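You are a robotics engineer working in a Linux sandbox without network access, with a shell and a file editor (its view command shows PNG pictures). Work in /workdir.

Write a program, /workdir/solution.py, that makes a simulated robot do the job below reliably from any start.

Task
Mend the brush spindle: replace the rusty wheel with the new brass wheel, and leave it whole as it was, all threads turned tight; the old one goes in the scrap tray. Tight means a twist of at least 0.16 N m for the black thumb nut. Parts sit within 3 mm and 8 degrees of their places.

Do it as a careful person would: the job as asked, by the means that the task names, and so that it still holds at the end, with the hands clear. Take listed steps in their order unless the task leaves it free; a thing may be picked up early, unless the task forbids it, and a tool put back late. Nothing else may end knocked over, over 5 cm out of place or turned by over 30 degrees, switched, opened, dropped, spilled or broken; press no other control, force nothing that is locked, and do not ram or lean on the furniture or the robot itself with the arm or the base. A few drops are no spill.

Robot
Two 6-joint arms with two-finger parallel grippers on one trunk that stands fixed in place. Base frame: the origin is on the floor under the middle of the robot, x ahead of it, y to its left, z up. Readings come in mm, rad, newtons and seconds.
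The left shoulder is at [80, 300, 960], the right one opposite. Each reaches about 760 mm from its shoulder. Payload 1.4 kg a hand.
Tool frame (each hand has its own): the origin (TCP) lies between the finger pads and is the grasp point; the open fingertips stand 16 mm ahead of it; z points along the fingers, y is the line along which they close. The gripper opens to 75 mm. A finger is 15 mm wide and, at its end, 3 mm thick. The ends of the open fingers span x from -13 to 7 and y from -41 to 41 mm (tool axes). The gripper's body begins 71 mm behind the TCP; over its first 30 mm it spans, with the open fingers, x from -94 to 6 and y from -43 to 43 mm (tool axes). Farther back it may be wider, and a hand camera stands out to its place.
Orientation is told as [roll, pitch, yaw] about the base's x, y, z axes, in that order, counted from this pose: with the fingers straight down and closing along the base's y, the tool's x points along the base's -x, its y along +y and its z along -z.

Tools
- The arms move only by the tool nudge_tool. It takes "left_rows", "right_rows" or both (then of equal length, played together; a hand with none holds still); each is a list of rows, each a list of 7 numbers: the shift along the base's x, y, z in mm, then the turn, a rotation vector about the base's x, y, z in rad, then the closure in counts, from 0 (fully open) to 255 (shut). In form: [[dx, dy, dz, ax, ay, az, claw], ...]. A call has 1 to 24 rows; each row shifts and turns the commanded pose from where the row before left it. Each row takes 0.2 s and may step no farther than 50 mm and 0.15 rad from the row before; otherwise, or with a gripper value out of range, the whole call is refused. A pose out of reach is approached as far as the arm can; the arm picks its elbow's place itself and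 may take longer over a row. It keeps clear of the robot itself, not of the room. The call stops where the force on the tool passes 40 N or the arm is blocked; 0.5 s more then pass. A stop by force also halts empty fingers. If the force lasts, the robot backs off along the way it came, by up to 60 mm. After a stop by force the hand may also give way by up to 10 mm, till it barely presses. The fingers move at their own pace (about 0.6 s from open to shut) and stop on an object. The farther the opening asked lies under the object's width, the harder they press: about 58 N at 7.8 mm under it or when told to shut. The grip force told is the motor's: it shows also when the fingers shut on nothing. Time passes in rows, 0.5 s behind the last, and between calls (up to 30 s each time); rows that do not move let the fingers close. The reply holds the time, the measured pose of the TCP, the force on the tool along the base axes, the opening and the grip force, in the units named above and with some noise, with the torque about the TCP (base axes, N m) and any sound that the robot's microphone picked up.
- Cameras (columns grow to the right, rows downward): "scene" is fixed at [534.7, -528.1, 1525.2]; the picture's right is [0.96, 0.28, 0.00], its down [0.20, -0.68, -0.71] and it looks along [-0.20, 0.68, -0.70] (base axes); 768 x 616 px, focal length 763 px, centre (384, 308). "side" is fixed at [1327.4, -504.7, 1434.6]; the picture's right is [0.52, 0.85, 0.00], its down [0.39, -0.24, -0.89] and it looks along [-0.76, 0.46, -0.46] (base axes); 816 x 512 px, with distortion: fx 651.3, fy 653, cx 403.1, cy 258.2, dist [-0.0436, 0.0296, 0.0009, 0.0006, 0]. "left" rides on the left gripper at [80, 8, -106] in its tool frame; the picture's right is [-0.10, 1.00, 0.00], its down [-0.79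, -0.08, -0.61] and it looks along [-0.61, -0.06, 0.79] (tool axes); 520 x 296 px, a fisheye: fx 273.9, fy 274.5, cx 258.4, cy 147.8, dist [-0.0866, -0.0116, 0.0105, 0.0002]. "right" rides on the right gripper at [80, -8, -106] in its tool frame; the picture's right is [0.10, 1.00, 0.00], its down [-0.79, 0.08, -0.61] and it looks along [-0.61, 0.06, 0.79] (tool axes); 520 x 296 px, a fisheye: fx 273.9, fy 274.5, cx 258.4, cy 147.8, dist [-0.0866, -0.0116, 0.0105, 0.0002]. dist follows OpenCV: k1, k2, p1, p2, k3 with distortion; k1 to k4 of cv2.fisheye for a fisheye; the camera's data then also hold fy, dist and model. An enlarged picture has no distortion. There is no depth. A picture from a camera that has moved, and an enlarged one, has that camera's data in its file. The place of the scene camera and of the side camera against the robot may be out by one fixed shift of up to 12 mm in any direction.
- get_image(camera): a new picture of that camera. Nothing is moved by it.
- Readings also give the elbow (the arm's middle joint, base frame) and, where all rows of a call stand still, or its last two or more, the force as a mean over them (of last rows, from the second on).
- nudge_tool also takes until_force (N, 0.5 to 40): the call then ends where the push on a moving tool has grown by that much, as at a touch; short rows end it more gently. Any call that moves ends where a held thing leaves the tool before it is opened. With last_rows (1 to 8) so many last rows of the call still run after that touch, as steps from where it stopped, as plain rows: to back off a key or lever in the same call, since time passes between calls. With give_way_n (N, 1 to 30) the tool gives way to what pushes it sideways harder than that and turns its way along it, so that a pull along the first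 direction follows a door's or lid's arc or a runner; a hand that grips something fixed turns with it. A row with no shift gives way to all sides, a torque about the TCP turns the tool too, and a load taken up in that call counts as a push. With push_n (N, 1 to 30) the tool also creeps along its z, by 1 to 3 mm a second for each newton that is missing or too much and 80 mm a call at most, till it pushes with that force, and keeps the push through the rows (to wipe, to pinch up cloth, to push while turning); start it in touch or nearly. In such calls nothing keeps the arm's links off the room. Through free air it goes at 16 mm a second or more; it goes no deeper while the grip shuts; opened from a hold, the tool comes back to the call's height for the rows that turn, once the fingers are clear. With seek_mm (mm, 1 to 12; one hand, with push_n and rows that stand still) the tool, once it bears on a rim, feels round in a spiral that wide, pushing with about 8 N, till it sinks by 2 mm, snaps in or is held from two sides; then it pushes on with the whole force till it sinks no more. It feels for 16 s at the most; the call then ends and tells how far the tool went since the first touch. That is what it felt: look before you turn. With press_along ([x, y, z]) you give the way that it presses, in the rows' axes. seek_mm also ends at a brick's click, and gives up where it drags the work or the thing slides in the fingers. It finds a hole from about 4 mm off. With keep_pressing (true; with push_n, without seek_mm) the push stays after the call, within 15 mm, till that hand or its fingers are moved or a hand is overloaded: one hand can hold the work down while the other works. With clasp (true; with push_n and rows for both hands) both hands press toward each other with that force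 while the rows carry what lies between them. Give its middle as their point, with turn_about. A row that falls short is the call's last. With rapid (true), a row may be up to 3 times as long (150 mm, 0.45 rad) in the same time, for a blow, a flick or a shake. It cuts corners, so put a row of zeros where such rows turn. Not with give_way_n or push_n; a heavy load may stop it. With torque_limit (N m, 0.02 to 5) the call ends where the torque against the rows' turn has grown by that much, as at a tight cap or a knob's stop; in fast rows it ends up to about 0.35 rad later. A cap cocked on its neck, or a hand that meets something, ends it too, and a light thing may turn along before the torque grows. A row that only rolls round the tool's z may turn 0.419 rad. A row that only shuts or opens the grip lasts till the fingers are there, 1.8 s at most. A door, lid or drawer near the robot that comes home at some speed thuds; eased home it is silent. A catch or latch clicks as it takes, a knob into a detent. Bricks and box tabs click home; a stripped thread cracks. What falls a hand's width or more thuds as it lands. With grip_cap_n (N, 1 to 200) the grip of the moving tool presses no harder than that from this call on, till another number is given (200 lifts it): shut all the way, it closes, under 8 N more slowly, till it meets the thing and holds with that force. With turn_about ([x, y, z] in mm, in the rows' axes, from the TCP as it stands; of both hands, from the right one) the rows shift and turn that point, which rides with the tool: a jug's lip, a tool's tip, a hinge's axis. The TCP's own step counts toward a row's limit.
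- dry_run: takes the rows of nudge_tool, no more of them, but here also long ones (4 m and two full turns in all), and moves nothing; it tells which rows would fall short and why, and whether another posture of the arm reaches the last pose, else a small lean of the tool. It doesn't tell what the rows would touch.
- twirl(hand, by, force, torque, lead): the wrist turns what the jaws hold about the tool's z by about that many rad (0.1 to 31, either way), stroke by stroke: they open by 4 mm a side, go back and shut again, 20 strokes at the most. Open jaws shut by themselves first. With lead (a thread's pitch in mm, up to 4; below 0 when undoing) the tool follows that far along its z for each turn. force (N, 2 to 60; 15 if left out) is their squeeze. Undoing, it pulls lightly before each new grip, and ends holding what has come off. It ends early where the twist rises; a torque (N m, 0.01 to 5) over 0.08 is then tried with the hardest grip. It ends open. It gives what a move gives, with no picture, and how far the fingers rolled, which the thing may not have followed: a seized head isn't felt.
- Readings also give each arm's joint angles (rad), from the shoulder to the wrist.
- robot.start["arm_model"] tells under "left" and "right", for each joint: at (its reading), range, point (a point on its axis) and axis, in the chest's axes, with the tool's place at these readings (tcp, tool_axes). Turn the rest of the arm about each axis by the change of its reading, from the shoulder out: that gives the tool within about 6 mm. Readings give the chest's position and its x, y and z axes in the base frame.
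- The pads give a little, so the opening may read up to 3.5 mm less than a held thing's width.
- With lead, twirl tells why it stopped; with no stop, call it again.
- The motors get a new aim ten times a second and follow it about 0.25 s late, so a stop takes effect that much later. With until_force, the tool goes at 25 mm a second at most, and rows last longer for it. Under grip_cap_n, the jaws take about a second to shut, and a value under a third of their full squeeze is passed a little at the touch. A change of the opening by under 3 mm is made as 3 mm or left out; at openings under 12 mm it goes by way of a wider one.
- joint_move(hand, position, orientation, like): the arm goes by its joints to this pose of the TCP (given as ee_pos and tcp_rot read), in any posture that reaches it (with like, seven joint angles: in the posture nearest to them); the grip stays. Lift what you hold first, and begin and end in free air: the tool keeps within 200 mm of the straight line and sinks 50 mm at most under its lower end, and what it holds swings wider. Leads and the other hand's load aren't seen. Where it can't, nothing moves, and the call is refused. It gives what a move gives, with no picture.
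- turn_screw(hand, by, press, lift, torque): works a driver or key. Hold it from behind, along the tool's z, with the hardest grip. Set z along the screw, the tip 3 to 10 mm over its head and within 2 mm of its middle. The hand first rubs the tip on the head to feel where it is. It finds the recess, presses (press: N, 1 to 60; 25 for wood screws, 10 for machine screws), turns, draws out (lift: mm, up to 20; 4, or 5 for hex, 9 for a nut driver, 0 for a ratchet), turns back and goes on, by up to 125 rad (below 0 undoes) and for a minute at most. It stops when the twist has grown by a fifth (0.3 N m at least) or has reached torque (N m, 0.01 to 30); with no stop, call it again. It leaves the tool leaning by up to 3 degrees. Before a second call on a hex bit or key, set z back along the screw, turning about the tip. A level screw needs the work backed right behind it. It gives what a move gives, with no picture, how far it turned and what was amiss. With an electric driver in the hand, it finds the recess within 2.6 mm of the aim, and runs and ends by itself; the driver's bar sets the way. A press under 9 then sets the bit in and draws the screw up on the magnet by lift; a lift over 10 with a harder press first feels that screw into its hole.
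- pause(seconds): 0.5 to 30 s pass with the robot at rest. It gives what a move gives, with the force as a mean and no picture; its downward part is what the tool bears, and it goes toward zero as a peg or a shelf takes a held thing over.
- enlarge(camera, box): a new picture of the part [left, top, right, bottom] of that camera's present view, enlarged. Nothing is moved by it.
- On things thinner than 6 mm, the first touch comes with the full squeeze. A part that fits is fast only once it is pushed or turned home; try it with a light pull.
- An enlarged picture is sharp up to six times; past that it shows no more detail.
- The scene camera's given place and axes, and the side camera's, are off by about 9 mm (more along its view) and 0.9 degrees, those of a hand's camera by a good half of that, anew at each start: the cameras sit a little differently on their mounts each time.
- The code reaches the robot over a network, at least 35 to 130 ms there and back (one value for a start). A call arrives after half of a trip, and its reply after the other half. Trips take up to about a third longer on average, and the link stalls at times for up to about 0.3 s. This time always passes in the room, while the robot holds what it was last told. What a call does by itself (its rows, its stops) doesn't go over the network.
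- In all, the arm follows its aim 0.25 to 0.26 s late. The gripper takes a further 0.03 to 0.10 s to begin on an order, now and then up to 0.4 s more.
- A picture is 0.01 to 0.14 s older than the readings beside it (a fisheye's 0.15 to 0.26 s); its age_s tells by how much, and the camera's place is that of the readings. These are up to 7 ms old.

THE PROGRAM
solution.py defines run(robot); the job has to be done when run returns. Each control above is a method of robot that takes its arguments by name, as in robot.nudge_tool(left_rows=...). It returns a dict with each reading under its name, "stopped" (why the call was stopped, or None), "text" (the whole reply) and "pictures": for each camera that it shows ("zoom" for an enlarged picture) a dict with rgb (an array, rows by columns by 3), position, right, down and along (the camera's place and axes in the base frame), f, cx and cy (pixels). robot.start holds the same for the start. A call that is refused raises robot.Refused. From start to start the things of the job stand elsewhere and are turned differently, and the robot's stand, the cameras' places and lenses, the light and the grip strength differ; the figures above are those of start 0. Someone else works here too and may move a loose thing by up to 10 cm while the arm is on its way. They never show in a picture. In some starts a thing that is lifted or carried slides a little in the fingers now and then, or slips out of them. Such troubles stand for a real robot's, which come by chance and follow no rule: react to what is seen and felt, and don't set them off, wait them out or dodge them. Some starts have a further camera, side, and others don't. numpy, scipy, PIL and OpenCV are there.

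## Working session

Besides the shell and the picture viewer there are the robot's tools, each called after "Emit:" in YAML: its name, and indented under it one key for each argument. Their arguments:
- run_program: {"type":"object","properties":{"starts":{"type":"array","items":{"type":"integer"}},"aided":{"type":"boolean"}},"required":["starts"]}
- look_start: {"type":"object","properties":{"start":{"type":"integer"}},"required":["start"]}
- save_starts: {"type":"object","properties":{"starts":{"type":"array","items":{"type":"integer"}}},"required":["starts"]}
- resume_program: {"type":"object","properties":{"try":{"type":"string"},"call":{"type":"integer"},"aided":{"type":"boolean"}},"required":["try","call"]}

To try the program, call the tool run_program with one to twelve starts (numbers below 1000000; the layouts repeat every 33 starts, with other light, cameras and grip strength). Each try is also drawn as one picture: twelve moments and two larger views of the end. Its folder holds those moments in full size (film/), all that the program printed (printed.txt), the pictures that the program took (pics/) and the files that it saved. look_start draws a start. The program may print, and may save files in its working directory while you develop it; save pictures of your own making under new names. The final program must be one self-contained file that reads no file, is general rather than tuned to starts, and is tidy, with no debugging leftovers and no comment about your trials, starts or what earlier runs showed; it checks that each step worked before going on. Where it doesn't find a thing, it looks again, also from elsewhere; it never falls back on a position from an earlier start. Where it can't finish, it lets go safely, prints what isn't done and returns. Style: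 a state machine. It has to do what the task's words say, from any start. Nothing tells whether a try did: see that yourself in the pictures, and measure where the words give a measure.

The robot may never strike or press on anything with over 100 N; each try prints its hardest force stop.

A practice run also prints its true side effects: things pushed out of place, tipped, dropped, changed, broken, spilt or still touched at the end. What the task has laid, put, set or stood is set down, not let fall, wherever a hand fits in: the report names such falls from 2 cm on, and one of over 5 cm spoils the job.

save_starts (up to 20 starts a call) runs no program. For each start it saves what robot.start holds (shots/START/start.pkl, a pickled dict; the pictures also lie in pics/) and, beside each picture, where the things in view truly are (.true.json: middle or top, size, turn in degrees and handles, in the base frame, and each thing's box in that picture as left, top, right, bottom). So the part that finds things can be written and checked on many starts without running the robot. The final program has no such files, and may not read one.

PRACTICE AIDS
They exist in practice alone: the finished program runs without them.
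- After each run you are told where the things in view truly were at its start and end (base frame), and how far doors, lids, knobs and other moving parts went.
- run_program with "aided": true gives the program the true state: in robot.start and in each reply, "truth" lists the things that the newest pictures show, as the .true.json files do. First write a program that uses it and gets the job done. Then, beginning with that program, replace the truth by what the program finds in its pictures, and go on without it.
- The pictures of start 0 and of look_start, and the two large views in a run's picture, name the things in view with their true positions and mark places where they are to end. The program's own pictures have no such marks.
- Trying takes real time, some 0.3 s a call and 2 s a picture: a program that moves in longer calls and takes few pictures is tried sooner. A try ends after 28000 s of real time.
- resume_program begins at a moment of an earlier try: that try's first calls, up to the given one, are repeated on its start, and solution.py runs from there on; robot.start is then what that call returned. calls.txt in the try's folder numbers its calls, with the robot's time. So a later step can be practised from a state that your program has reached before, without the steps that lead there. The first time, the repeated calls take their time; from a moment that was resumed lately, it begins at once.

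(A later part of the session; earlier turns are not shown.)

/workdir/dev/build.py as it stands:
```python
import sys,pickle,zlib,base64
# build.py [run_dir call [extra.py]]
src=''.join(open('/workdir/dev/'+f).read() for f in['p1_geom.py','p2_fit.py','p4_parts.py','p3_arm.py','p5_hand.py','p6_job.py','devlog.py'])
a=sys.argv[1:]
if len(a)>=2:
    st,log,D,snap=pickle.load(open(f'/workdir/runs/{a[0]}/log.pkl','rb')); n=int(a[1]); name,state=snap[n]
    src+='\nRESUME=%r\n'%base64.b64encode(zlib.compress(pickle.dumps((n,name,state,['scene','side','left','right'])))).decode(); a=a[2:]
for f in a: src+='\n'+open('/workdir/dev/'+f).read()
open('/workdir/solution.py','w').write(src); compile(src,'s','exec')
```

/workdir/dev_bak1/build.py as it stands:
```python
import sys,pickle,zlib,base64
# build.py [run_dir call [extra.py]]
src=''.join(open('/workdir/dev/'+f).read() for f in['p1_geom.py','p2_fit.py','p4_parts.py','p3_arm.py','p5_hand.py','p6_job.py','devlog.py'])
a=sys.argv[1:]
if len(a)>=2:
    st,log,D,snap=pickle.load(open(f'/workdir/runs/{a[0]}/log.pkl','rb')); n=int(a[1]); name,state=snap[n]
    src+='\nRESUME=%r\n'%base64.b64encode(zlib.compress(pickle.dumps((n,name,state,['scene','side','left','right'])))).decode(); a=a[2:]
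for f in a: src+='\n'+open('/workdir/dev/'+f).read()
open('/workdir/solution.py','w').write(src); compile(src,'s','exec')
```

```bash
cd /workdir/dev; cat devlog.py r3.py mkdrop.sh r2.py ed1.py; cat hh.py shw.py
```

```text
# ---- development only
import pickle as _pickle, traceback as _tb, sys as _sys, base64 as _b64, zlib as _zl
np.set_printoptions(precision=2,suppress=True,linewidth=190)
class _Logged:
    def __init__(s,robot): s._r=robot; s.start=robot.start; s.Refused=robot.Refused; s.log=[]; s.tag=''; s.last=robot.start; s.truth={}; s.job=None; s.n=0
    def __getattr__(s,name):
        def call(**k):
            if len(s.log)>=LIMIT: raise RuntimeError('dev call limit')
            o=getattr(s._r,name)(**k); s.n+=1
            if 'left_ee_pos' in o: s.last=o
            for t in o.get('truth',[]):
                if 'centre' in t and any(w in t['name'] for w in('wheel','flange','thumb nut','green brush','scrap tray')): s.truth[t['name']]=t
            extra=None
            if s.job and k.get('camera') in('left','right'):
                h=getattr(s.job,k['camera']); c=h.pose@h.mount
                extra=dict(cam=(c.p,c.R),tool=(h.pose.p,h.pose.R),opening=h.opening,spindle=h.spindle and (h.spindle.p,h.spindle.R),wood=h.wood,held=h.held and h.held.name,hold=h.hold and (h.hold.p,h.hold.R),by=[f.name for f in _tb.extract_stack()[-6:-1]],truth=dict(s.truth))
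            if o.get('stopped'): print('   !! stopped',s.n,o['stopped'])
            for key in o:
                if 'sound' in key or 'heard' in key: print('   !! sound',s.n,o[key])
            s.log.append((name,s.tag,k,{a:b for a,b in o.items() if a!='pictures'},o['pictures'],extra))
            return o
        return call
_R=None; _SNAP={}; LIMIT=1400
def _enc(x):
    if isinstance(x,Part): return ('Part',x.name)
    if isinstance(x,_Logged): return ('Robot',)
    if isinstance(x,(Pose,Chain,Hand,Job)): return ('Obj',type(x).__name__,{k:_enc(v) for k,v in x.__dict__.items() if k not in('finger_matches',)})
    if isinstance(x,dict): return ('Dict',[(_enc(k),_enc(v)) for k,v in x.items()])
    if isinstance(x,list): return ('List',[_enc(v) for v in x])
    if isinstance(x,np.ndarray) and x.ndim==3: return ('Zeros',x.shape)
    return ('Val',x)
def _dec(x):
    k=x[0]
    if k=='Part': return next(p for p in OLD_STACK+NEW_STACK if p.name==x[1])
    if k=='Robot': return _R
    if k=='Obj':
        o=object.__new__(globals()[x[1]]); o.__dict__.update({a:_dec(b) for a,b in x[2].items()})
        if x[1]=='Hand': o.finger_matches=[]
        return o
    if k=='Dict': return {_dec(a):_dec(b) for a,b in x[1]}
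    if k=='List': return [_dec(v) for v in x[1]]
    if k=='Zeros': return np.zeros(x[1],np.uint8)
    return x[1]
def trace(*a,job=None):
    if job:
        _R.job=job; _R.tag=a[1]
        if a[1]=='choose': return
        _SNAP[_R.n]=(a[1],_enc(job))
        print('==',_R.n,'t=%.0f'%_R.last['t'],a[1],[p.name.split()[0] for p in job.stack],job.hand.held and job.hand.held.name, [x[1:] for x in show(job.part.name.split()[0].replace('nut','black').replace('flange','silver'))])
    else: print('  ',_R.n,*[round(float(v),2) if isinstance(v,(float,np.floating)) else v for v in a])
def show(*names):
    return [(n.split()[0],t['centre'],t['yaw'],t['tilt']) for n,t in _R.truth.items() if any(n.startswith(m) for m in names)]
_run=run
_OUT=[]; _print=print
def print(*a,file=None):
    _OUT.append(' '.join(map(str,a)))
    if _OUT[-1].startswith(('Setback','Not done','The spindle')): _print(_R.n,_OUT[-1][:90])
def run(robot):
    global _R
    _R=r=_Logged(robot)
    try:
        if 'RESUME' in globals():
            n,name,state,cams=_pickle.loads(_zl.decompress(_b64.b64decode(RESUME))); r.n=n
            job=r.job=_dec(state); job.hand=getattr(job,job.hand.side) if hasattr(job,'hand') else job.left; r.start=dict(robot.start,pictures={c:None for c in cams})
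            if 'resumed' in globals(): resumed(r,job,name)
            else: job.run(getattr(job,name))
        else: _run(r)
    except Exception: print(_tb.format_exc()); _print(_OUT[-1][-200:])
    finally: open('trace.txt','w').write('\n'.join(_OUT)+'\n'); _pickle.dump((robot.start,r.log,globals().get('DEV'),_SNAP),open('log.pkl','wb'))
def resumed(r,job,name):
    job.briefed=True
    rng=np.random.default_rng(SEED); hand=job.left; part=hand.held; job.part=part
    for k,d in enumerate(DISTS):
        th=rng.uniform(0,6.28)
        hand.travel(hand.carrying(hand.spindle.p+[d*np.cos(th),d*np.sin(th),0]+UP*rng.uniform(128,145)))
        hand.grip(2*part.radius+8); hand.grip(0); hand.send([hand.aim]*8); hand.look()
        _print('DROP',r.n,part.name,d,round(th,1),show(part.name.split()[0].replace('nut','black').replace('flange','silver')))
        state,setbacks=job.recover,0
        while not(hand.held is part and state==job.choose):
            try:
                if state==job.choose:
                    job.part=part
                    state=job.fetch if part not in job.stack else job.unscrew if part is NUT else job.take_off
                trace('STATE',state.__name__,job=job)
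                state=state()
            except (Setback,r.Refused) as e:
                print('Setback:',e); setbacks+=1; state=job.recover
                if setbacks>2: return
#!/bin/bash
# mkdrop.sh RUN CALL SEED DISTS
cd /workdir/dev; (cat r3.py; echo "SEED=$3; DISTS=$4") > r3x.py; python3 build.py $1 $2 r3x.py
def resumed(r,job,name): job.run(job.choose)
def sub(f,a,b,n=1):
    s=open(f).read(); assert s.count(a)==n,(f,s.count(a),a); open(f,'w').write(s.replace(a,b))
trace=lambda *a,**k:print('   ',*a)
exec(open('/workdir/dev/lib.py').read()); exec(open('/workdir/dev/p5_hand.py').read())
def hand_of(v,x):
    h=object.__new__(Hand); tool=Pose(*x['tool'])
    class H(Hand): pose=tool
    h.__class__=H; h.opening=x['opening']; h.spindle=Pose(*x['spindle']); h.wood=x['wood']; h.mount=tool.inverse()@Pose(*x['cam'])
    h.held=next((p for p in(RUSTY_WHEEL,BRASS_WHEEL,RED_WHEEL,FLANGE,NUT) if p.name==x['held']),None); h.hold=x['hold'] and Pose(*x['hold']); h.bench=h.spindle.p[2]; h.places={}
    return h
def load(run): return pickle.load(open(f'/workdir/runs/{run}/log.pkl','rb'))
def calls(run,a,b,side='left',who=None):
    st,log,D,snap=load(run); n0=min(snap)
    for i,l in enumerate(log):
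        n=i+1+n0
        if a<=n<=b:
            o=l[3]
            if l[0]=='nudge_tool':
                r=np.array(l[2].get(side+'_rows',[[0]*7])); T=[(t['centre'],t['yaw'],t['tilt']) for t in o.get('truth',[]) if who and who in t['name'] and 'centre' in t]
                print(n,len(r),r.sum(0)[:6],'->',o[side+'_ee_pos'],np.degrees(o[side+'_tcp_rot']).round(0),'F',o[side+'_ft_force'],'op',o[side+'_opening'],o.get('stopped') or '',T[:1] or '')
            else: print(n,l[0],o['text'][:150] if l[0]=='dry_run' else '')
def joints(run,side='left'):
    """per nudge: n, tag, rows, commanded joints, read joints, aim, reading"""
    st,log,D,snap=load(run)
    class R: start=st
    h=Hand(R,side); aim=h.reading; out=[]
    for i,l in enumerate(log):
        if side+'_ee_pos' in l[3]: h.note(l[3])
        if l[0]=='nudge_tool' and side+'_rows' in l[2]:
            for r in l[2][side+'_rows']: aim=aim.changed(np.array(r[:6]))
            if l[3]['stopped']: aim=h.reading
            out.append((i+1,l[1],len(l[2][side+'_rows']),h.chain.solve(aim,h.angles),h.angles,aim,h.reading))
        if l[0]=='joint_move' and l[2]['hand']==side: aim=Pose(l[2]['position'],aim.R)
    return out
exec(open('/workdir/dev/lib.py').read())
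# shw.py run first last [cols] [h]
P=pics(sys.argv[1]); a,b=int(sys.argv[2]),int(sys.argv[3])
sel=[lab(v.lens['rgb'],'%d %s'%(n,x['by'][-3:] if x else '')) for n,(v,x,l) in P.items() if a<=n<=b]
mont(sel,'/tmp/m.png',int(sys.argv[4]) if len(sys.argv)>4 else 4,int(sys.argv[5]) if len(sys.argv)>5 else 330)
```

```bash
cd /workdir/dev; sed -n 20,105p p5_hand.py; python3 build.py; wc -l ../solution.py
```

```text
    return Pose(point - axes @ FINGERTIP, axes)


class Hand(Arm):
    """An arm together with what it has seen of the bench, all in its own frame."""

    def __init__(self, robot, side):
        super().__init__(robot, side)
        self.spindle = self.bench = self.wood = None
        self.places = {}
        self.held = self.hold = None

    @property
    def tilt(self):
        return np.arccos(-self.pose.R[2, 2])

    def hidden(self, view, points):
        """Which points the fingers and their load hide."""
        hidden = self.behind_fingers(view, points)
        return hidden | behind_discs(view, points, self.pose @ self.hold, self.held.discs) if self.held else hidden

    def covered(self, view, points):
        """Which points the hand or the spindle hides."""
        return self.hidden(view, points) | behind_discs(view, points, self.spindle, STACK_DISCS)

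    # ---- ways and stances

    def clearance(self, pose, opening, others=()):
        """The least gap between the hand, with its load, and the spindle or the other parts."""
        corners = self.finger_points(opening)
        shares = np.linspace(0, 1, 4)[:, None, None, None, None]
        sections = corners[..., :2, :] + shares * (corners[..., 2:, :] - corners[..., :2, :])
        points = [sections, (sections[:, :, 1:] + sections[:, :, :-1]) / 2,
                  [[x, y, -71] for x in np.linspace(-94, 6, 6) for y in (-20, 0, 20)],
                  self.mount.p + circle(20, 0, 8), self.mount.p * [0.5, 1, 1], self.mount.p + [10, 0, 15]]
        if self.held:
            points.append(self.hold.apply(self.held.outline(0)))
        points = pose.apply(np.vstack([np.reshape(group, (-1, 3)) for group in points]))
        local = self.spindle.inverse().apply(points)
        gaps = [(np.linalg.norm(np.maximum(abs(local[:, :2]) - PLATE_HALF, 0), axis=1), local[:, 2] - PLATE_TOP)]
        gaps += [(flat_distance(local, [0, 0]) - radius, local[:, 2] - top) for top, radius in STACK_DISCS]
        gaps += [(flat_distance(points, self.places[part]) - part.radius, local[:, 2] - part.height)
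                 for part in others]
        return min(np.hypot(np.maximum(aside, 0), np.maximum(above, 0)).min() for aside, above in gaps)

    def raised(self, pose, height):
        """The pose with its fingertips at least that high, leaning out where the reach asks for it."""
        pose = pose.shifted(UP * max(self.bench + height - pose.apply(FINGERTIP)[2], 0))
        tip = pose.apply(FINGERTIP)
        across = rotation(UP * self.chain.heading(tip))[:, 1]
        leaning = (rotation(-lean * across) @ pose.R for lean in np.arange(0, 0.6, 0.05))
        poses = (Pose(tip - axes @ FINGERTIP, axes) for axes in leaning)
        return next((pose for pose in poses if self.room(pose) > 0), pose)

    def travel(self, goal):
        """Goes up, across as low as the spindle allows, and down."""
        for height in (HOVER, 75, 110, TRAVEL):
            start, end = self.raised(self.pose, height), self.raised(goal, height)
            if min(self.clearance(pose, self.opening) for pose in [start] + line(start, end, 15)) > 20:
                break
        if start.p[2] > self.pose.p[2] + 5:
            self.go(start, pace=10)
        self.take_aim()
        self.go(end, goal)

    def retire(self):
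        """Draws back to its shoulder, out of the other hand's way."""
        heading = 0.9 if self.side == 'left' else 0.0
        home = Pose(self.chain.shoulder + rotation(UP * heading) @ [220, 0, 40], hand_axes(heading, 0.1))
        self.go(home) if self.bench is None else self.travel(home)

    def least_tilt(self, *points):
        """How far the fingers must tilt outward for their tips to reach these points."""
        for tilt in np.arange(LEAST_TILT, MOST_TILT + 0.2, 0.05):
            if min(self.room(hand_at(point, self.chain.heading(point), tilt)) for point in points) > 0.07:
                return tilt
        raise OutOfReach('the %s arm does not reach that far' % self.side)

    def stance(self, place, opening, tilt, part=None):
        """A tool pose at a place on the bench that is in reach and keeps clear of all else."""
        others = [other for other in self.places if other is not part]
        ways = sorted(itertools.product(np.arange(min(tilt, MOST_TILT), MOST_TILT + 0.01, 0.1), np.arange(-4, 5) * 0.4),
                      key=lambda way: 3 * way[0] + abs(way[1]))
        poses = [hand_at(place + UP * 2, self.chain.heading(place) + turn, tilt) for tilt, turn in ways]
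        clear = {pose: min(self.clearance(pose, opening, others), 10) for pose in poses}
        for pose, depth in sorted(itertools.product(poses, (OVERRUN, 2)), key=lambda way: -clear[way[0]] - way[1] / 4):
1648 ../solution.py
```

Emit:
run_program:
  starts: [22,20,21,23,25,26,27,28,29,30,31,32]
  aided: true

```text
start 22: the program ran to its end; ended at 1023 s after 898 calls; force stops 0; side effects: none; picture: runs/018_start22/film.png
truly, at the start (base frame, mm): brass wheel middle [446.0, 381.0, 756.0], turned 74.0 degrees; red scouring wheel middle [552.0, 262.0, 832.0], turned -45.0 degrees; silver clamp flange middle [552.0, 262.0, 845.0], turned -45.0 degrees; black thumb nut middle [552.0, 262.0, 860.0], turned -45.0 degrees; rusty wheel middle [552.0, 262.0, 818.0], turned -45.0 degrees; scrap tray top [681.0, -58.0, 744.0], turned -39.0 degrees; funnel middle [544.0, -474.0, 872.0], turned -5.0 degrees; dark hardboard middle [470.0, 308.0, 744.0], turned -45.0 degrees; green brush spindle middle [552.0, 262.0, 804.0], turned -45.0 degrees; scrap tray middle [681.0, -58.0, 751.0], turned -39.0 degrees; waste jar middle [721.0, -537.0, 884.0], turned -55.0 degrees; lid middle [721.0, -537.0, 954.0], turned -55.0 degrees
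truly, at the end (base frame, mm): brass wheel middle [552.0, 262.0, 818.0], turned 58.0 degrees; red scouring wheel middle [552.0, 262.0, 832.0], turned -65.0 degrees; silver clamp flange middle [553.0, 262.0, 845.0], turned -76.0 degrees; black thumb nut middle [553.0, 262.0, 860.0], turned 73.0 degrees; rusty wheel middle [671.0, -64.0, 751.0], turned -85.0 degrees; scrap tray top [681.0, -58.0, 744.0], turned -39.0 degrees; teal t-shirt middle [269.0, 711.0, 779.0], its own corners (two of the hem, then the upper outer ends) [[317.0, 701.0, 745.0], [263.0, 702.0, 745.0], [207.0, 812.0, 745.0], [273.0, 758.0, 745.0]], the middle of its top edge [261.0, 749.0, 802.0], 16% lying open; white wash basket middle [255.0, 714.0, 777.0], turned -45.0 degrees; funnel middle [544.0, -474.0, 872.0], turned -5.0 degrees; dark hardboard middle [471.0, 308.0, 744.0], turned -45.0 degrees
244 Setback: the left arm stopped short: stopped in row 8 (left hand): the held thing left the
281 Setback: the left arm stopped short: stopped in row 6 (left hand): the held thing left the
898 The spindle is mended and the rusty wheel lies in the scrap tray.

start 20: the program ran to its end; ended at 981 s after 813 calls; force stops 0; side effects: none; picture: runs/018_start20/film.png
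truly, at the start (base frame, mm): brass wheel middle [303.0, 240.0, 756.0], turned -40.0 degrees; red scouring wheel middle [516.0, 156.0, 832.0], turned -45.0 degrees; silver clamp flange middle [516.0, 156.0, 845.0], turned -45.0 degrees; black thumb nut middle [516.0, 156.0, 860.0], turned -45.0 degrees; rusty wheel middle [516.0, 156.0, 818.0], turned -45.0 degrees; scrap tray top [634.0, -145.0, 744.0], turned -45.0 degrees; dark hardboard middle [435.0, 202.0, 744.0], turned -45.0 degrees; green brush spindle middle [516.0, 156.0, 804.0], turned -45.0 degrees; brush spindle leaflet middle [680.0, 432.0, 873.0], turned -38.0 degrees; teal t-shirt middle [233.0, 605.0, 779.0], its own corners (two of the hem, then the upper outer ends) [[282.0, 595.0, 745.0], [228.0, 596.0, 745.0], [172.0, 706.0, 745.0], [238.0, 652.0, 745.0]], the middle of its top edge [226.0, 643.0, 802.0], 16% lying open
truly, at the end (base frame, mm): brass wheel middle [516.0, 156.0, 818.0], turned -43.0 degrees; red scouring wheel middle [517.0, 156.0, 832.0], turned -45.0 degrees; silver clamp flange middle [516.0, 156.0, 845.0], turned -41.0 degrees; black thumb nut middle [516.0, 156.0, 860.0], turned 81.0 degrees; rusty wheel middle [629.0, -150.0, 751.0], turned -83.0 degrees; scrap tray top [634.0, -145.0, 744.0], turned -45.0 degrees; teal t-shirt middle [233.0, 605.0, 779.0], its own corners (two of the hem, then the upper outer ends) [[282.0, 595.0, 745.0], [228.0, 596.0, 745.0], [172.0, 706.0, 745.0], [238.0, 652.0, 745.0]], the middle of its top edge [226.0, 643.0, 802.0], 16% lying open; white wash basket middle [219.0, 608.0, 777.0], turned -45.0 degrees; funnel middle [509.0, -580.0, 872.0], turned -5.0 degrees; dark hardboard middle [435.0, 202.0, 744.0], turned -45.0 degrees
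813 The spindle is mended and the rusty wheel lies in the scrap tray.

start 21: the program ran to its end; ended at 974 s after 851 calls; force stops 0; side effects: none; picture: runs/018_start21/film.png
truly, at the start (base frame, mm): brass wheel middle [370.0, 243.0, 756.0], turned 61.0 degrees; red scouring wheel middle [481.0, 191.0, 832.0], turned -45.0 degrees; silver clamp flange middle [481.0, 191.0, 845.0], turned -45.0 degrees; black thumb nut middle [481.0, 191.0, 860.0], turned -45.0 degrees; rusty wheel middle [481.0, 191.0, 818.0], turned -45.0 degrees; scrap tray top [590.0, -117.0, 744.0], turned -39.0 degrees; dark hardboard middle [400.0, 237.0, 744.0], turned -45.0 degrees; green brush spindle middle [481.0, 191.0, 804.0], turned -45.0 degrees; scrap tray middle [590.0, -117.0, 751.0], turned -39.0 degrees; brush spindle leaflet middle [616.0, 481.0, 873.0], turned -44.0 degrees; teal t-shirt middle [198.0, 641.0, 779.0], its own corners (two of the hem, then the upper outer ends) [[246.0, 630.0, 745.0], [192.0, 632.0, 745.0], [137.0, 741.0, 745.0], [202.0, 688.0, 745.0]], the middle of its top edge [190.0, 678.0, 802.0], 16% lying open; white wash basket middle [184.0, 643.0, 777.0], turned -45.0 degrees
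truly, at the end (base frame, mm): brass wheel middle [481.0, 191.0, 818.0], turned 57.0 degrees; red scouring wheel middle [481.0, 191.0, 832.0], turned -45.0 degrees; silver clamp flange middle [481.0, 191.0, 845.0], turned -45.0 degrees; black thumb nut middle [481.0, 191.0, 860.0], turned 67.0 degrees; rusty wheel middle [585.0, -122.0, 751.0], turned -93.0 degrees; scrap tray top [590.0, -117.0, 744.0], turned -39.0 degrees; teal t-shirt middle [198.0, 641.0, 779.0], its own corners (two of the hem, then the upper outer ends) [[246.0, 630.0, 745.0], [192.0, 632.0, 745.0], [137.0, 741.0, 745.0], [202.0, 688.0, 745.0]], the middle of its top edge [190.0, 678.0, 802.0], 16% lying open; white wash basket middle [184.0, 643.0, 777.0], turned -45.0 degrees; funnel middle [474.0, -544.0, 872.0], turned -5.0 degrees; dark hardboard middle [400.0, 237.0, 744.0], turned -45.0 degrees; scrap tray middle [590.0, -117.0, 751.0], turned -39.0 degrees; brush spindle leaflet middle [616.0, 481.0, 873.0], turned -44.0 degrees
851 The spindle is mended and the rusty wheel lies in the scrap tray.

start 23: the program ran to its end; ended at 1010 s after 866 calls; force stops 0; side effects: none; picture: runs/018_start23/film.png
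truly, at the start (base frame, mm): brass wheel middle [368.0, 190.0, 756.0], turned -76.0 degrees; red scouring wheel middle [516.0, 156.0, 832.0], turned -45.0 degrees; silver clamp flange middle [516.0, 156.0, 845.0], turned -45.0 degrees; black thumb nut middle [516.0, 156.0, 860.0], turned -45.0 degrees; rusty wheel middle [516.0, 156.0, 818.0], turned -45.0 degrees; scrap tray top [593.0, -138.0, 744.0], turned -47.0 degrees; dark hardboard middle [435.0, 202.0, 744.0], turned -45.0 degrees; green brush spindle middle [516.0, 156.0, 804.0], turned -45.0 degrees; scrap tray middle [593.0, -138.0, 751.0], turned -47.0 degrees
truly, at the end (base frame, mm): brass wheel middle [518.0, 156.0, 818.0], turned -74.0 degrees; red scouring wheel middle [517.0, 156.0, 832.0], turned -45.0 degrees; silver clamp flange middle [517.0, 156.0, 845.0], turned -45.0 degrees; black thumb nut middle [517.0, 156.0, 860.0], turned 77.0 degrees; rusty wheel middle [586.0, -143.0, 751.0], turned -83.0 degrees; scrap tray top [593.0, -138.0, 744.0], turned -47.0 degrees; teal t-shirt middle [233.0, 605.0, 779.0], its own corners (two of the hem, then the upper outer ends) [[282.0, 595.0, 745.0], [228.0, 596.0, 745.0], [172.0, 706.0, 745.0], [238.0, 652.0, 745.0]], the middle of its top edge [226.0, 643.0, 802.0], 16% lying open; white wash basket middle [219.0, 608.0, 777.0], turned -45.0 degrees; funnel middle [509.0, -580.0, 872.0], turned -5.0 degrees; scrap tray middle [593.0, -138.0, 751.0], turned -47.0 degrees; dark hardboard middle [435.0, 202.0, 744.0], turned -45.0 degrees
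866 The spindle is mended and the rusty wheel lies in the scrap tray.

start 25: the program ran to its end; ended at 972 s after 880 calls; force stops 0; side effects: none; picture: runs/018_start25/film.png
truly, at the start (base frame, mm): brass wheel middle [290.0, 224.0, 756.0], turned 59.0 degrees; red scouring wheel middle [481.0, 120.0, 832.0], turned -45.0 degrees; silver clamp flange middle [481.0, 120.0, 845.0], turned -45.0 degrees; black thumb nut middle [481.0, 120.0, 860.0], turned -45.0 degrees; rusty wheel middle [481.0, 120.0, 818.0], turned -45.0 degrees; scrap tray top [567.0, -159.0, 744.0], turned -44.0 degrees; dark hardboard middle [399.0, 166.0, 744.0], turned -45.0 degrees; green brush spindle middle [481.0, 120.0, 804.0], turned -45.0 degrees; brush spindle leaflet middle [639.0, 399.0, 873.0], turned -42.0 degrees; scrap tray middle [567.0, -159.0, 751.0], turned -44.0 degrees; teal t-shirt middle [198.0, 570.0, 779.0], its own corners (two of the hem, then the upper outer ends) [[246.0, 559.0, 745.0], [192.0, 561.0, 745.0], [136.0, 670.0, 745.0], [202.0, 617.0, 745.0]], the middle of its top edge [190.0, 607.0, 802.0], 16% lying open; white wash basket middle [184.0, 573.0, 777.0], turned -45.0 degrees
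truly, at the end (base frame, mm): brass wheel middle [480.0, 120.0, 818.0], turned 77.0 degrees; red scouring wheel middle [480.0, 120.0, 832.0], turned -45.0 degrees; silver clamp flange middle [480.0, 120.0, 845.0], turned -44.0 degrees; black thumb nut middle [480.0, 120.0, 860.0], turned 83.0 degrees; rusty wheel middle [565.0, -161.0, 751.0], turned -79.0 degrees; scrap tray top [567.0, -159.0, 744.0], turned -44.0 degrees; teal t-shirt middle [198.0, 570.0, 779.0], its own corners (two of the hem, then the upper outer ends) [[246.0, 559.0, 745.0], [192.0, 561.0, 745.0], [136.0, 670.0, 745.0], [202.0, 617.0, 745.0]], the middle of its top edge [190.0, 607.0, 802.0], 16% lying open; white wash basket middle [184.0, 573.0, 777.0], turned -45.0 degrees; funnel middle [474.0, -615.0, 872.0], turned -5.0 degrees; scrap tray middle [567.0, -159.0, 751.0], turned -44.0 degrees
880 The spindle is mended and the rusty wheel lies in the scrap tray.

start 26: the program ran to its end; ended at 952 s after 851 calls; force stops 0; side effects: none; picture: runs/018_start26/film.png
truly, at the start (base frame, mm): brass wheel middle [315.0, 195.0, 756.0], turned -110.0 degrees; red scouring wheel middle [445.0, 156.0, 832.0], turned -45.0 degrees; silver clamp flange middle [445.0, 156.0, 845.0], turned -45.0 degrees; black thumb nut middle [445.0, 156.0, 860.0], turned -45.0 degrees; rusty wheel middle [445.0, 156.0, 818.0], turned -45.0 degrees; scrap tray top [557.0, -153.0, 744.0], turned -49.0 degrees; dark hardboard middle [364.0, 202.0, 744.0], turned -45.0 degrees; green brush spindle middle [445.0, 156.0, 804.0], turned -45.0 degrees; brush spindle leaflet middle [563.0, 424.0, 873.0], turned -44.0 degrees; scrap tray middle [557.0, -153.0, 751.0], turned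 -49.0 degrees
truly, at the end (base frame, mm): brass wheel middle [446.0, 156.0, 818.0], turned -126.0 degrees; red scouring wheel middle [446.0, 155.0, 832.0], turned -42.0 degrees; silver clamp flange middle [446.0, 156.0, 845.0], turned -40.0 degrees; black thumb nut middle [446.0, 156.0, 860.0], turned 79.0 degrees; rusty wheel middle [552.0, -156.0, 751.0], turned -87.0 degrees; scrap tray top [557.0, -154.0, 744.0], turned -49.0 degrees; teal t-shirt middle [163.0, 605.0, 779.0], its own corners (two of the hem, then the upper outer ends) [[211.0, 595.0, 745.0], [157.0, 596.0, 745.0], [101.0, 706.0, 745.0], [167.0, 652.0, 745.0]], the middle of its top edge [155.0, 643.0, 802.0], 16% lying open; white wash basket middle [148.0, 608.0, 777.0], turned -45.0 degrees; funnel middle [438.0, -580.0, 872.0], turned -5.0 degrees; brush spindle leaflet middle [563.0, 424.0, 873.0], turned -44.0 degrees; dark hardboard middle [364.0, 202.0, 744.0], turned -45.0 degrees; scrap tray middle [557.0, -154.0, 751.0], turned -49.0 degrees
851 The spindle is mended and the rusty wheel lies in the scrap tray.

start 27: the program ran to its end; ended at 916 s after 819 calls; force stops 0; side effects: none; picture: runs/018_start27/film.png
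truly, at the start (base frame, mm): brass wheel middle [434.0, 252.0, 756.0], turned -64.0 degrees; red scouring wheel middle [516.0, 156.0, 832.0], turned -45.0 degrees; silver clamp flange middle [516.0, 156.0, 845.0], turned -45.0 degrees; black thumb nut middle [516.0, 156.0, 860.0], turned -45.0 degrees; rusty wheel middle [516.0, 156.0, 818.0], turned -45.0 degrees; scrap tray top [630.0, -148.0, 744.0], turned -51.0 degrees; dark hardboard middle [435.0, 202.0, 744.0], turned -45.0 degrees; green brush spindle middle [516.0, 156.0, 804.0], turned -45.0 degrees
truly, at the end (base frame, mm): brass wheel middle [517.0, 155.0, 818.0], turned -74.0 degrees; red scouring wheel middle [516.0, 155.0, 832.0], turned -43.0 degrees; silver clamp flange middle [516.0, 155.0, 845.0], turned -43.0 degrees; black thumb nut middle [516.0, 155.0, 860.0], turned 83.0 degrees; rusty wheel middle [623.0, -151.0, 751.0], turned -83.0 degrees; scrap tray top [630.0, -148.0, 744.0], turned -51.0 degrees; teal t-shirt middle [233.0, 605.0, 779.0], its own corners (two of the hem, then the upper outer ends) [[282.0, 595.0, 745.0], [228.0, 596.0, 745.0], [172.0, 706.0, 745.0], [238.0, 652.0, 745.0]], the middle of its top edge [226.0, 643.0, 802.0], 16% lying open; white wash basket middle [219.0, 608.0, 777.0], turned -45.0 degrees; funnel middle [509.0, -580.0, 872.0], turned -5.0 degrees; dark hardboard middle [435.0, 201.0, 744.0], turned -45.0 degrees
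819 The spindle is mended and the rusty wheel lies in the scrap tray.

start 28: the program ran to its end; ended at 964 s after 827 calls; force stops 0; side effects: none; picture: runs/018_start28/film.png
truly, at the start (base frame, mm): brass wheel middle [471.0, 310.0, 756.0], turned 72.0 degrees; red scouring wheel middle [516.0, 156.0, 832.0], turned -45.0 degrees; silver clamp flange middle [516.0, 156.0, 845.0], turned -45.0 degrees; black thumb nut middle [516.0, 156.0, 860.0], turned -45.0 degrees; rusty wheel middle [516.0, 156.0, 818.0], turned -45.0 degrees; scrap tray top [597.0, -135.0, 744.0], turned -45.0 degrees; dark hardboard middle [435.0, 202.0, 744.0], turned -45.0 degrees; green brush spindle middle [516.0, 156.0, 804.0], turned -45.0 degrees; scrap tray middle [597.0, -135.0, 751.0], turned -45.0 degrees
truly, at the end (base frame, mm): brass wheel middle [517.0, 155.0, 818.0], turned 53.0 degrees; red scouring wheel middle [517.0, 155.0, 832.0], turned -46.0 degrees; silver clamp flange middle [517.0, 155.0, 845.0], turned -45.0 degrees; black thumb nut middle [517.0, 155.0, 860.0], turned 81.0 degrees; rusty wheel middle [591.0, -139.0, 751.0], turned -83.0 degrees; scrap tray top [597.0, -135.0, 744.0], turned -45.0 degrees; teal t-shirt middle [233.0, 605.0, 779.0], its own corners (two of the hem, then the upper outer ends) [[282.0, 595.0, 745.0], [228.0, 596.0, 745.0], [172.0, 706.0, 745.0], [238.0, 652.0, 745.0]], the middle of its top edge [226.0, 643.0, 802.0], 16% lying open; white wash basket middle [219.0, 608.0, 777.0], turned -45.0 degrees; funnel middle [509.0, -580.0, 872.0], turned -5.0 degrees; scrap tray middle [597.0, -135.0, 751.0], turned -45.0 degrees; dark hardboard middle [435.0, 201.0, 744.0], turned -45.0 degrees
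827 The spindle is mended and the rusty wheel lies in the scrap tray.

start 29: the program ran to its end; ended at 995 s after 837 calls; force stops 0; side effects: none; picture: runs/018_start29/film.png
truly, at the start (base frame, mm): brass wheel middle [284.0, 252.0, 756.0], turned 125.0 degrees; red scouring wheel middle [481.0, 191.0, 832.0], turned -45.0 degrees; silver clamp flange middle [481.0, 191.0, 845.0], turned -45.0 degrees; black thumb nut middle [481.0, 191.0, 860.0], turned -45.0 degrees; rusty wheel middle [481.0, 191.0, 818.0], turned -45.0 degrees; scrap tray top [576.0, -115.0, 744.0], turned -43.0 degrees; dark hardboard middle [400.0, 237.0, 744.0], turned -45.0 degrees; green brush spindle middle [481.0, 191.0, 804.0], turned -45.0 degrees; brush spindle leaflet middle [602.0, 503.0, 873.0], turned -45.0 degrees; scrap tray middle [576.0, -115.0, 751.0], turned -43.0 degrees; teal t-shirt middle [198.0, 641.0, 779.0], its own corners (two of the hem, then the upper outer ends) [[246.0, 630.0, 745.0], [192.0, 632.0, 745.0], [137.0, 741.0, 745.0], [202.0, 688.0, 745.0]], the middle of its top edge [190.0, 678.0, 802.0], 16% lying open; white wash basket middle [184.0, 643.0, 777.0], turned -45.0 degrees
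truly, at the end (base frame, mm): brass wheel middle [481.0, 191.0, 818.0], turned 145.0 degrees; red scouring wheel middle [481.0, 191.0, 832.0], turned -46.0 degrees; silver clamp flange middle [481.0, 191.0, 845.0], turned -46.0 degrees; black thumb nut middle [481.0, 191.0, 860.0], turned 63.0 degrees; rusty wheel middle [569.0, -119.0, 751.0], turned -85.0 degrees; scrap tray top [576.0, -115.0, 744.0], turned -43.0 degrees; teal t-shirt middle [198.0, 641.0, 779.0], its own corners (two of the hem, then the upper outer ends) [[246.0, 630.0, 745.0], [192.0, 632.0, 745.0], [137.0, 741.0, 745.0], [202.0, 688.0, 745.0]], the middle of its top edge [190.0, 678.0, 802.0], 16% lying open; white wash basket middle [184.0, 643.0, 777.0], turned -45.0 degrees; funnel middle [474.0, -544.0, 872.0], turned -5.0 degrees; dark hardboard middle [400.0, 237.0, 744.0], turned -45.0 degrees; brush spindle leaflet middle [602.0, 503.0, 873.0], turned -45.0 degrees; scrap tray middle [576.0, -115.0, 751.0], turned -43.0 degrees
837 The spindle is mended and the rusty wheel lies in the scrap tray.

start 30: the program ran to its end; ended at 1034 s after 890 calls; force stops 0; side effects: none; picture: runs/018_start30/film.png
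truly, at the start (base frame, mm): brass wheel middle [429.0, 341.0, 756.0], turned -127.0 degrees; red scouring wheel middle [516.0, 226.0, 832.0], turned -45.0 degrees; silver clamp flange middle [516.0, 226.0, 845.0], turned -45.0 degrees; black thumb nut middle [516.0, 226.0, 860.0], turned -45.0 degrees; rusty wheel middle [516.0, 226.0, 818.0], turned -45.0 degrees; scrap tray top [625.0, -103.0, 744.0], turned -45.0 degrees; dark hardboard middle [435.0, 272.0, 744.0], turned -45.0 degrees; green brush spindle middle [516.0, 226.0, 804.0], turned -45.0 degrees; teal t-shirt middle [233.0, 676.0, 779.0], its own corners (two of the hem, then the upper outer ends) [[282.0, 665.0, 745.0], [228.0, 667.0, 745.0], [172.0, 777.0, 745.0], [238.0, 723.0, 745.0]], the middle of its top edge [226.0, 713.0, 802.0], 16% lying open; scrap tray middle [625.0, -103.0, 751.0], turned -45.0 degrees
truly, at the end (base frame, mm): brass wheel middle [518.0, 227.0, 818.0], turned -143.0 degrees; red scouring wheel middle [518.0, 227.0, 832.0], turned -46.0 degrees; silver clamp flange middle [518.0, 227.0, 845.0], turned -47.0 degrees; black thumb nut middle [517.0, 227.0, 860.0], turned 73.0 degrees; rusty wheel middle [619.0, -105.0, 751.0], turned -85.0 degrees; scrap tray top [625.0, -103.0, 744.0], turned -45.0 degrees; teal t-shirt middle [233.0, 676.0, 779.0], its own corners (two of the hem, then the upper outer ends) [[282.0, 665.0, 745.0], [228.0, 667.0, 745.0], [172.0, 777.0, 745.0], [238.0, 723.0, 745.0]], the middle of its top edge [226.0, 713.0, 802.0], 16% lying open; white wash basket middle [219.0, 679.0, 777.0], turned -45.0 degrees; funnel middle [509.0, -509.0, 872.0], turned -5.0 degrees; dark hardboard middle [435.0, 272.0, 744.0], turned -45.0 degrees
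890 The spindle is mended and the rusty wheel lies in the scrap tray.

start 31: the program ran to its end; ended at 973 s after 893 calls; force stops 0; side effects: none; picture: runs/018_start31/film.png
truly, at the start (base frame, mm): brass wheel middle [382.0, 354.0, 756.0], turned -167.0 degrees; red scouring wheel middle [481.0, 191.0, 832.0], turned -45.0 degrees; silver clamp flange middle [481.0, 191.0, 845.0], turned -45.0 degrees; black thumb nut middle [481.0, 191.0, 860.0], turned -45.0 degrees; rusty wheel middle [481.0, 191.0, 818.0], turned -45.0 degrees; scrap tray top [603.0, -129.0, 744.0], turned -40.0 degrees; dark hardboard middle [400.0, 237.0, 744.0], turned -45.0 degrees; green brush spindle middle [481.0, 191.0, 804.0], turned -45.0 degrees; brush spindle leaflet middle [626.0, 462.0, 873.0], turned -39.0 degrees; teal t-shirt middle [198.0, 641.0, 779.0], its own corners (two of the hem, then the upper outer ends) [[246.0, 630.0, 745.0], [192.0, 632.0, 745.0], [137.0, 741.0, 745.0], [202.0, 688.0, 745.0]], the middle of its top edge [190.0, 678.0, 802.0], 16% lying open; scrap tray middle [603.0, -129.0, 751.0], turned -40.0 degrees; white wash basket middle [184.0, 643.0, 777.0], turned -45.0 degrees
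truly, at the end (base frame, mm): brass wheel middle [482.0, 191.0, 818.0], turned 172.0 degrees; red scouring wheel middle [482.0, 191.0, 832.0], turned -46.0 degrees; silver clamp flange middle [482.0, 191.0, 845.0], turned -48.0 degrees; black thumb nut middle [482.0, 191.0, 860.0], turned 72.0 degrees; rusty wheel middle [597.0, -134.0, 751.0], turned -88.0 degrees; scrap tray top [603.0, -129.0, 744.0], turned -40.0 degrees; teal t-shirt middle [198.0, 641.0, 779.0], its own corners (two of the hem, then the upper outer ends) [[246.0, 630.0, 745.0], [192.0, 632.0, 745.0], [137.0, 741.0, 745.0], [202.0, 688.0, 745.0]], the middle of its top edge [190.0, 678.0, 802.0], 16% lying open; white wash basket middle [184.0, 643.0, 777.0], turned -45.0 degrees; funnel middle [474.0, -544.0, 872.0], turned -5.0 degrees; dark hardboard middle [400.0, 237.0, 744.0], turned -45.0 degrees; scrap tray middle [603.0, -129.0, 751.0], turned -40.0 degrees
470 Setback: the left arm stopped short: stopped in row 9 (left hand): the held thing left the
893 The spindle is mended and the rusty wheel lies in the scrap tray.

start 32: the program ran to its end; ended at 965 s after 790 calls; force stops 0; side effects: none; picture: runs/018_start32/film.png
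truly, at the start (base frame, mm): brass wheel middle [341.0, 305.0, 756.0], turned 73.0 degrees; red scouring wheel middle [516.0, 156.0, 832.0], turned -45.0 degrees; silver clamp flange middle [516.0, 156.0, 845.0], turned -45.0 degrees; black thumb nut middle [516.0, 156.0, 860.0], turned -45.0 degrees; rusty wheel middle [516.0, 156.0, 818.0], turned -45.0 degrees; scrap tray top [616.0, -148.0, 744.0], turned -43.0 degrees; dark hardboard middle [435.0, 202.0, 744.0], turned -45.0 degrees; green brush spindle middle [516.0, 156.0, 804.0], turned -45.0 degrees; brush spindle leaflet middle [638.0, 452.0, 873.0], turned -53.0 degrees; scrap tray middle [616.0, -148.0, 751.0], turned -43.0 degrees
truly, at the end (base frame, mm): brass wheel middle [517.0, 155.0, 818.0], turned 53.0 degrees; red scouring wheel middle [517.0, 156.0, 832.0], turned -46.0 degrees; silver clamp flange middle [517.0, 155.0, 845.0], turned -45.0 degrees; black thumb nut middle [517.0, 155.0, 860.0], turned 80.0 degrees; rusty wheel middle [612.0, -152.0, 751.0], turned -89.0 degrees; scrap tray top [616.0, -148.0, 744.0], turned -43.0 degrees; teal t-shirt middle [233.0, 605.0, 779.0], its own corners (two of the hem, then the upper outer ends) [[282.0, 595.0, 745.0], [228.0, 596.0, 745.0], [172.0, 706.0, 745.0], [238.0, 652.0, 745.0]], the middle of its top edge [226.0, 643.0, 802.0], 16% lying open; white wash basket middle [219.0, 608.0, 777.0], turned -45.0 degrees; funnel middle [509.0, -580.0, 872.0], turned -5.0 degrees; scrap tray middle [616.0, -148.0, 751.0], turned -43.0 degrees; dark hardboard middle [435.0, 202.0, 744.0], turned -45.0 degrees
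790 The spindle is mended and the rusty wheel lies in the scrap tray.
```

```bash
cd /workdir/runs; grep -h '!! sound' 01[678]_*/trace.txt | sed 's/.*sound [0-9]* //' | sort | uniq -c; for d in 018_*; do echo $d $(grep stroke $d/trace.txt | tail -1) $(grep final $d/trace.txt); done; cat 018_start22/trace.txt | grep -v track | sed -n 1,140p | cut -c1-170
```

```text
      3 thud
018_start20 809 stroke 102.11 [0.02 0.05 0.15 0.22 0.29 0.46] [ 4.24 -0.16 107.55] 812 final 102.12
018_start21 847 stroke 102.18 [0.2 0.25 0.3 0.18 0.42] [ 3.71 0.64 107.12] 850 final 102.05
018_start22 894 stroke 102.19 [0.06 0.2 0.23 0.2 0.38 0.38] [ -1.11 -0.84 105.83] 897 final 101.98
018_start23 861 stroke 102.33 [0.04 0.07 0.1 0.14 0.26 0.31 0.47] [ 2. 0.98 105.81] 864 final 102.03
018_start25 876 stroke 102.34 [0.04 0.03 0.1 0.24 0.34 0.51] [ 1.4 -0.7 107.49] 879 final 102.15
018_start26 847 stroke 102.33 [0.03 0.07 0.2 0.19 0.12 0.62 0.35 0.32] [ 4.03 -1.32 108.89] 850 final 101.95
018_start27 815 stroke 102.25 [0.12 0.06 0.1 0.21 0.35 0.6 0.39] [ 2.65 -1.81 107.36] 818 final 101.98
018_start28 823 stroke 102.34 [0. 0.02 0.05 0.18 0.19 0.51 0.36 0.21] [ 3.55 -2.27 109.7 ] 826 final 102.01
018_start29 833 stroke 102.32 [0.04 0.14 0.21 0.2 0.33 0.5 0.15 0.58] [ 0.71 -0.82 103.94] 836 final 101.95
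018_start30 886 stroke 102.33 [0.04 0.11 0.12 0.22 0.46 0.34] [ 0.58 0.52 105.62] 889 final 102.04
018_start31 889 stroke 102.39 [0.09 0.04 0.14 0.31 0.42 0.32] [ 0.59 -0.28 105.74] 892 final 102.08
018_start32 786 stroke 102.27 [0.06 0.03 0.09 0.23 0.16 0.48 0.39] [ 2.77 -0.4 106.75] 789 final 101.95
== 0 t=0 survey ['rusty', 'red', 'flange', 'nut'] None []
   27 learnt [534.75 262.72 750.42] [-0.01  0.06  0.25  4.41  0.39  2.55] [-3.9  -6.2   8.92] [ 0.23 -0.29]
== 37 t=40 unscrew ['rusty', 'red', 'flange', 'nut'] None [([552.0, 262.0, 860.0], -45.0, 0)]
   51 stroke 101.66 -0.05 [ -0.29  -0.5  108.09]
   59 stroke 102.55 -0.04 [  0.19   0.03 109.08]
   69 stroke 103.29 -0.06 [  0.67   0.44 110.13]
   77 stroke 104.06 -0.07 [  0.86   0.69 111.05]
   88 stroke 104.83 0.02 [  0.9    1.   110.12]
   97 stroke 105.6 0.01 [  1.3    2.36 110.67]
   108 stroke 106.32 -0.04 [  1.29   2.15 111.37]
   118 stroke 107.02 -0.05 [  1.22   3.04 112.43]
   126 stroke 107.75 -0.07 [  0.48   1.99 113.77]
   135 stroke 108.52 -0.08 [  0.25   0.55 113.25]
   144 stroke 109.2 0.01 [  0.61  -0.07 114.67]
   148 pull 5.53 -2.47 -2.53
== 149 t=234 lift_off ['rusty', 'red', 'flange', 'nut'] nut [([551.0, 262.0, 874.0], 105.0, 1)]
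   151 hold nut 48 20 [0.04 0.16 0.82] 0.82
== 152 t=236 park ['rusty', 'red', 'flange'] nut [([550.0, 262.0, 898.0], 105.0, 1)]
   159 hold nut 48 18 [ 0.19  0.01 -0.12] 0.7
   178 put nut -0.31 [ 0.75 -1.09 -0.08]
== 180 t=260 take_off ['rusty', 'red', 'flange'] None [([551.0, 262.0, 845.0], -45.0, 0)]
   184 on shaft flange 4.0 1.0
== 195 t=278 lift_off ['rusty', 'red', 'flange'] flange [([551.0, 262.0, 845.0], -45.0, 0)]
   197 hold flange 29 33 [-1.19  0.01 -0.48] 0.76
== 198 t=280 park ['rusty', 'red'] flange [([547.0, 262.0, 887.0], -45.0, 1)]
   206 hold flange 36 33 [0.23 0.1  0.14] 0.94
   225 put flange -0.14 [0.22 0.31 0.08]
== 227 t=305 take_off ['rusty', 'red'] None [([551.0, 261.0, 832.0], -45.0, 0)]
   231 on shaft red wheel 4.0 1.0
== 243 t=323 lift_off ['rusty', 'red'] red wheel [([552.0, 262.0, 832.0], -45.0, 0)]
   !! stopped 244 stopped in row 8 (left hand): the held thing left the tool; the commanded pose is now the measured one
Setback: the left arm stopped short: stopped in row 8 (left hand): the held thing left the tool; the commanded pose is now the measured one
== 244 t=326 recover ['rusty'] red wheel [([552.0, 262.0, 832.0], -48.0, 0)]
   254 on shaft red wheel 4.0 1.0
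== 254 t=337 take_off ['rusty', 'red'] None [([552.0, 262.0, 832.0], -48.0, 0)]
   257 on shaft red wheel 4.0 1.0
== 274 t=355 lift_off ['rusty', 'red'] red wheel [([552.0, 262.0, 832.0], -47.0, 0)]
   276 hold red wheel 48 30 [-0.91  0.04  0.02] 0.35
== 277 t=358 park ['rusty'] red wheel [([550.0, 262.0, 893.0], -47.0, 0)]
   !! stopped 281 stopped in row 6 (left hand): the held thing left the tool; the commanded pose is now the measured one
   !! sound 281 thud
Setback: the left arm stopped short: stopped in row 6 (left hand): the held thing left the tool; the commanded pose is now the measured one
== 281 t=362 recover ['rusty'] red wheel [([534.0, 373.0, 756.0], -37.0, 0)]
   291 on shaft red wheel 36.0 0.0
== 295 t=375 take_off ['rusty'] None [([551.0, 261.0, 818.0], -45.0, 0)]
   298 on shaft rusty wheel 4.0 0.98
== 309 t=391 lift_off ['rusty'] rusty wheel [([551.0, 261.0, 818.0], -45.0, 0)]
   311 hold rusty wheel 48 0 [-0.38 -0.02 -0.13] 0.42
== 312 t=394 park [] rusty wheel [([549.0, 262.0, 894.0], -45.0, 1)]
   320 hold rusty wheel 48 0 [ 0.19 -0.08 -0.12] 0.25
   339 put rusty wheel 2.7 [0.67 0.47 2.8 ]
== 341 t=418 take_scrap [] None [([520.0, 115.0, 756.0], -64.0, 0)]
   357 learnt [544.06 269.81 745.35] [ 0.05  0.73  0.15  1.08 -0.6   1.81] [4.55 0.01 7.17] [ 0.22 -0.3 ]
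   360 tray score 0.9 [667.06 -51.19 743.35]
   363 tray score 0.94 [670.06 -57.19 743.35]
   387 touch rusty wheel 0.93 [0. 0. 0.]
== 390 t=477 lay_in_tray [] rusty wheel [([514.0, 111.0, 787.0], -63.0, 1)]
   394 tray score 0.93 [670.06 -57.19 743.35]
   415 put rusty wheel 0.67 [1.52 0.12 1.67]
== 417 t=503 check_scrap [] None [([671.0, -64.0, 751.0], -85.0, 0)]
   422 tray score 0.94 [670.06 -57.19 743.35]
   423 scrap [670.06 -57.19 740.35] [664.24 -60.24 740.34]
== 423 t=508 fetch [] None [([446.0, 381.0, 756.0], 74.0, 0)]
   451 touch brass wheel 1.11 [-2.55 -0.97 -0.36]
   464 touch brass wheel 0.25 [ 0.46  0.2  -0.35]
   468 hold brass wheel 42 48 [ 0.69  0.22 -0.49] 1.09
== 468 t=550 mount [] brass wheel [([442.0, 380.0, 791.0], 74.0, 1)]
   472 hold brass wheel 40 48 [ 2.02 -0.15 -0.03] 0.82
   483 over [-0.04  0.3   0.73]
   507 down brass wheel -1.9 [0.79 0.08 0.64] 1.86
   510 on shaft brass wheel 4.0 0.73
== 510 t=588 fetch ['brass'] None [([535.0, 373.0, 756.0], -37.0, 0)]
   542 touch red wheel 1.4 [-2.15 -1.47 -0.15]
   554 touch red wheel 1.86 [ 0.09 -0.29 -0.17]
   558 hold red wheel 48 30 [-0.09  0.05 -0.41] 1.05
== 558 t=628 mount ['brass'] red wheel [([499.0, 443.0, 791.0], -36.0, 1)]
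   562 hold red wheel 48 30 [ 0.16 -0.   -0.11] 0.36
   574 over [0.59 0.29 0.78]
   584 down red wheel 22.1 [  1.26   0.08 -23.32] 2.15
   586 hold red wheel 48 35 [ 0.25 -0.04 -0.18] 0.08
   594 over [-0.02  0.56  2.37]
   603 down red wheel 22.9 [  1.45   0.07 -23.85] 3.42
   605 hold red wheel 48 33 [ 0.87 -0.07 -0.52] 0.1
   611 over [-0.43  0.25  0.14]
   631 down red wheel -1.5 [0.45 0.04 0.91] 3.08
   634 on shaft red wheel 4.0 1.0
== 634 t=692 fetch ['brass', 'red'] None [([344.0, 354.0, 755.0], -32.0, 0)]
   658 touch flange 0.86 [-1.53 -0.99 -0.11]
   662 hold flange 36 32 [-0.7  -0.15 -0.82] 0.96
== 662 t=717 mount ['brass', 'red'] flange [([341.0, 355.0, 793.0], -32.0, 1)]
   666 hold flange 30 31 [-0.06  0.02  0.1 ] 0.31
   675 over [ 0.35  0.52 -0.23]
   691 down flange -1.5 [ 0.47 -0.55  1.16] 1.46
   694 on shaft flange 4.0 1.0
== 694 t=746 fetch ['brass', 'red', 'flange'] None [([408.0, 286.0, 758.0], 18.0, 0)]
   718 touch nut 0.12 [-2.03 -0.02 -0.17]
   722 hold nut 48 17 [-1.55  0.09 -0.37] 1.03
== 722 t=771 mount ['brass', 'red', 'flange'] nut [([406.0, 287.0, 795.0], 18.0, 1)]
   726 hold nut 48 17 [ 0.    0.14 -0.11] 0.61
   739 over [-0.39  0.08  0.54]
   745 down nut 1.0 [-0.08 -0.14 -2.19] 0.24
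== 745 t=793 start_thread ['brass', 'red', 'flange'] nut [([552.0, 262.0, 868.0], 99.0, 0)]
   746 started 0.06 [ -0.9    0.96 108.55]
   753 pull 1.78 -13.61 0.24
== 755 t=806 tighten ['brass', 'red', 'flange', 'nut'] None [([552.0, 262.0, 867.0], -79.0, 0)]
   765 stroke 108.92 [0.08 0.05 0.04] [ -0.42   0.59 110.19]
   777 stroke 108.2 [0.03 0.09 0.05] [ -1.1    0.5  109.18]
   790 stroke 107.4 [0.1  0.06 0.06] [  0.5    1.56 113.85]
   802 stroke 106.76 [0.04 0.08 0.06] [ -0.43   0.47 112.72]
   816 stroke 105.95 [0.08 0.07 0.06] [ -1.31  -1.08 108.71]
   828 stroke 105.27 [0.03 0.07 0.06] [ -0.74  -1.1  107.29]
   840 stroke 104.47 [0.07 0.07 0.1 ] [ -0.25  -0.84 106.56]
   850 stroke 103.73 [0.11 0.05 0.04] [  0.09  -0.89 106.26]
   879 stroke 103.03 [0.04 0.08 0.07 0.02 0.05 0.04 0.08 0.03 0.09 0.07 0.07 0.08 0.04 0.07 0.02] [ -0.44  -0.61 106.01]
   894 stroke 102.19 [0.06 0.2  0.23 0.2  0.38 0.38] [ -1.11  -0.84 105.83]
== 895 t=1016 finish ['brass', 'red', 'flange', 'nut'] None [([553.0, 262.0, 860.0], 73.0, 0)]
   897 final 101.98
The spindle is mended and the rusty wheel lies in the scrap tray.
```

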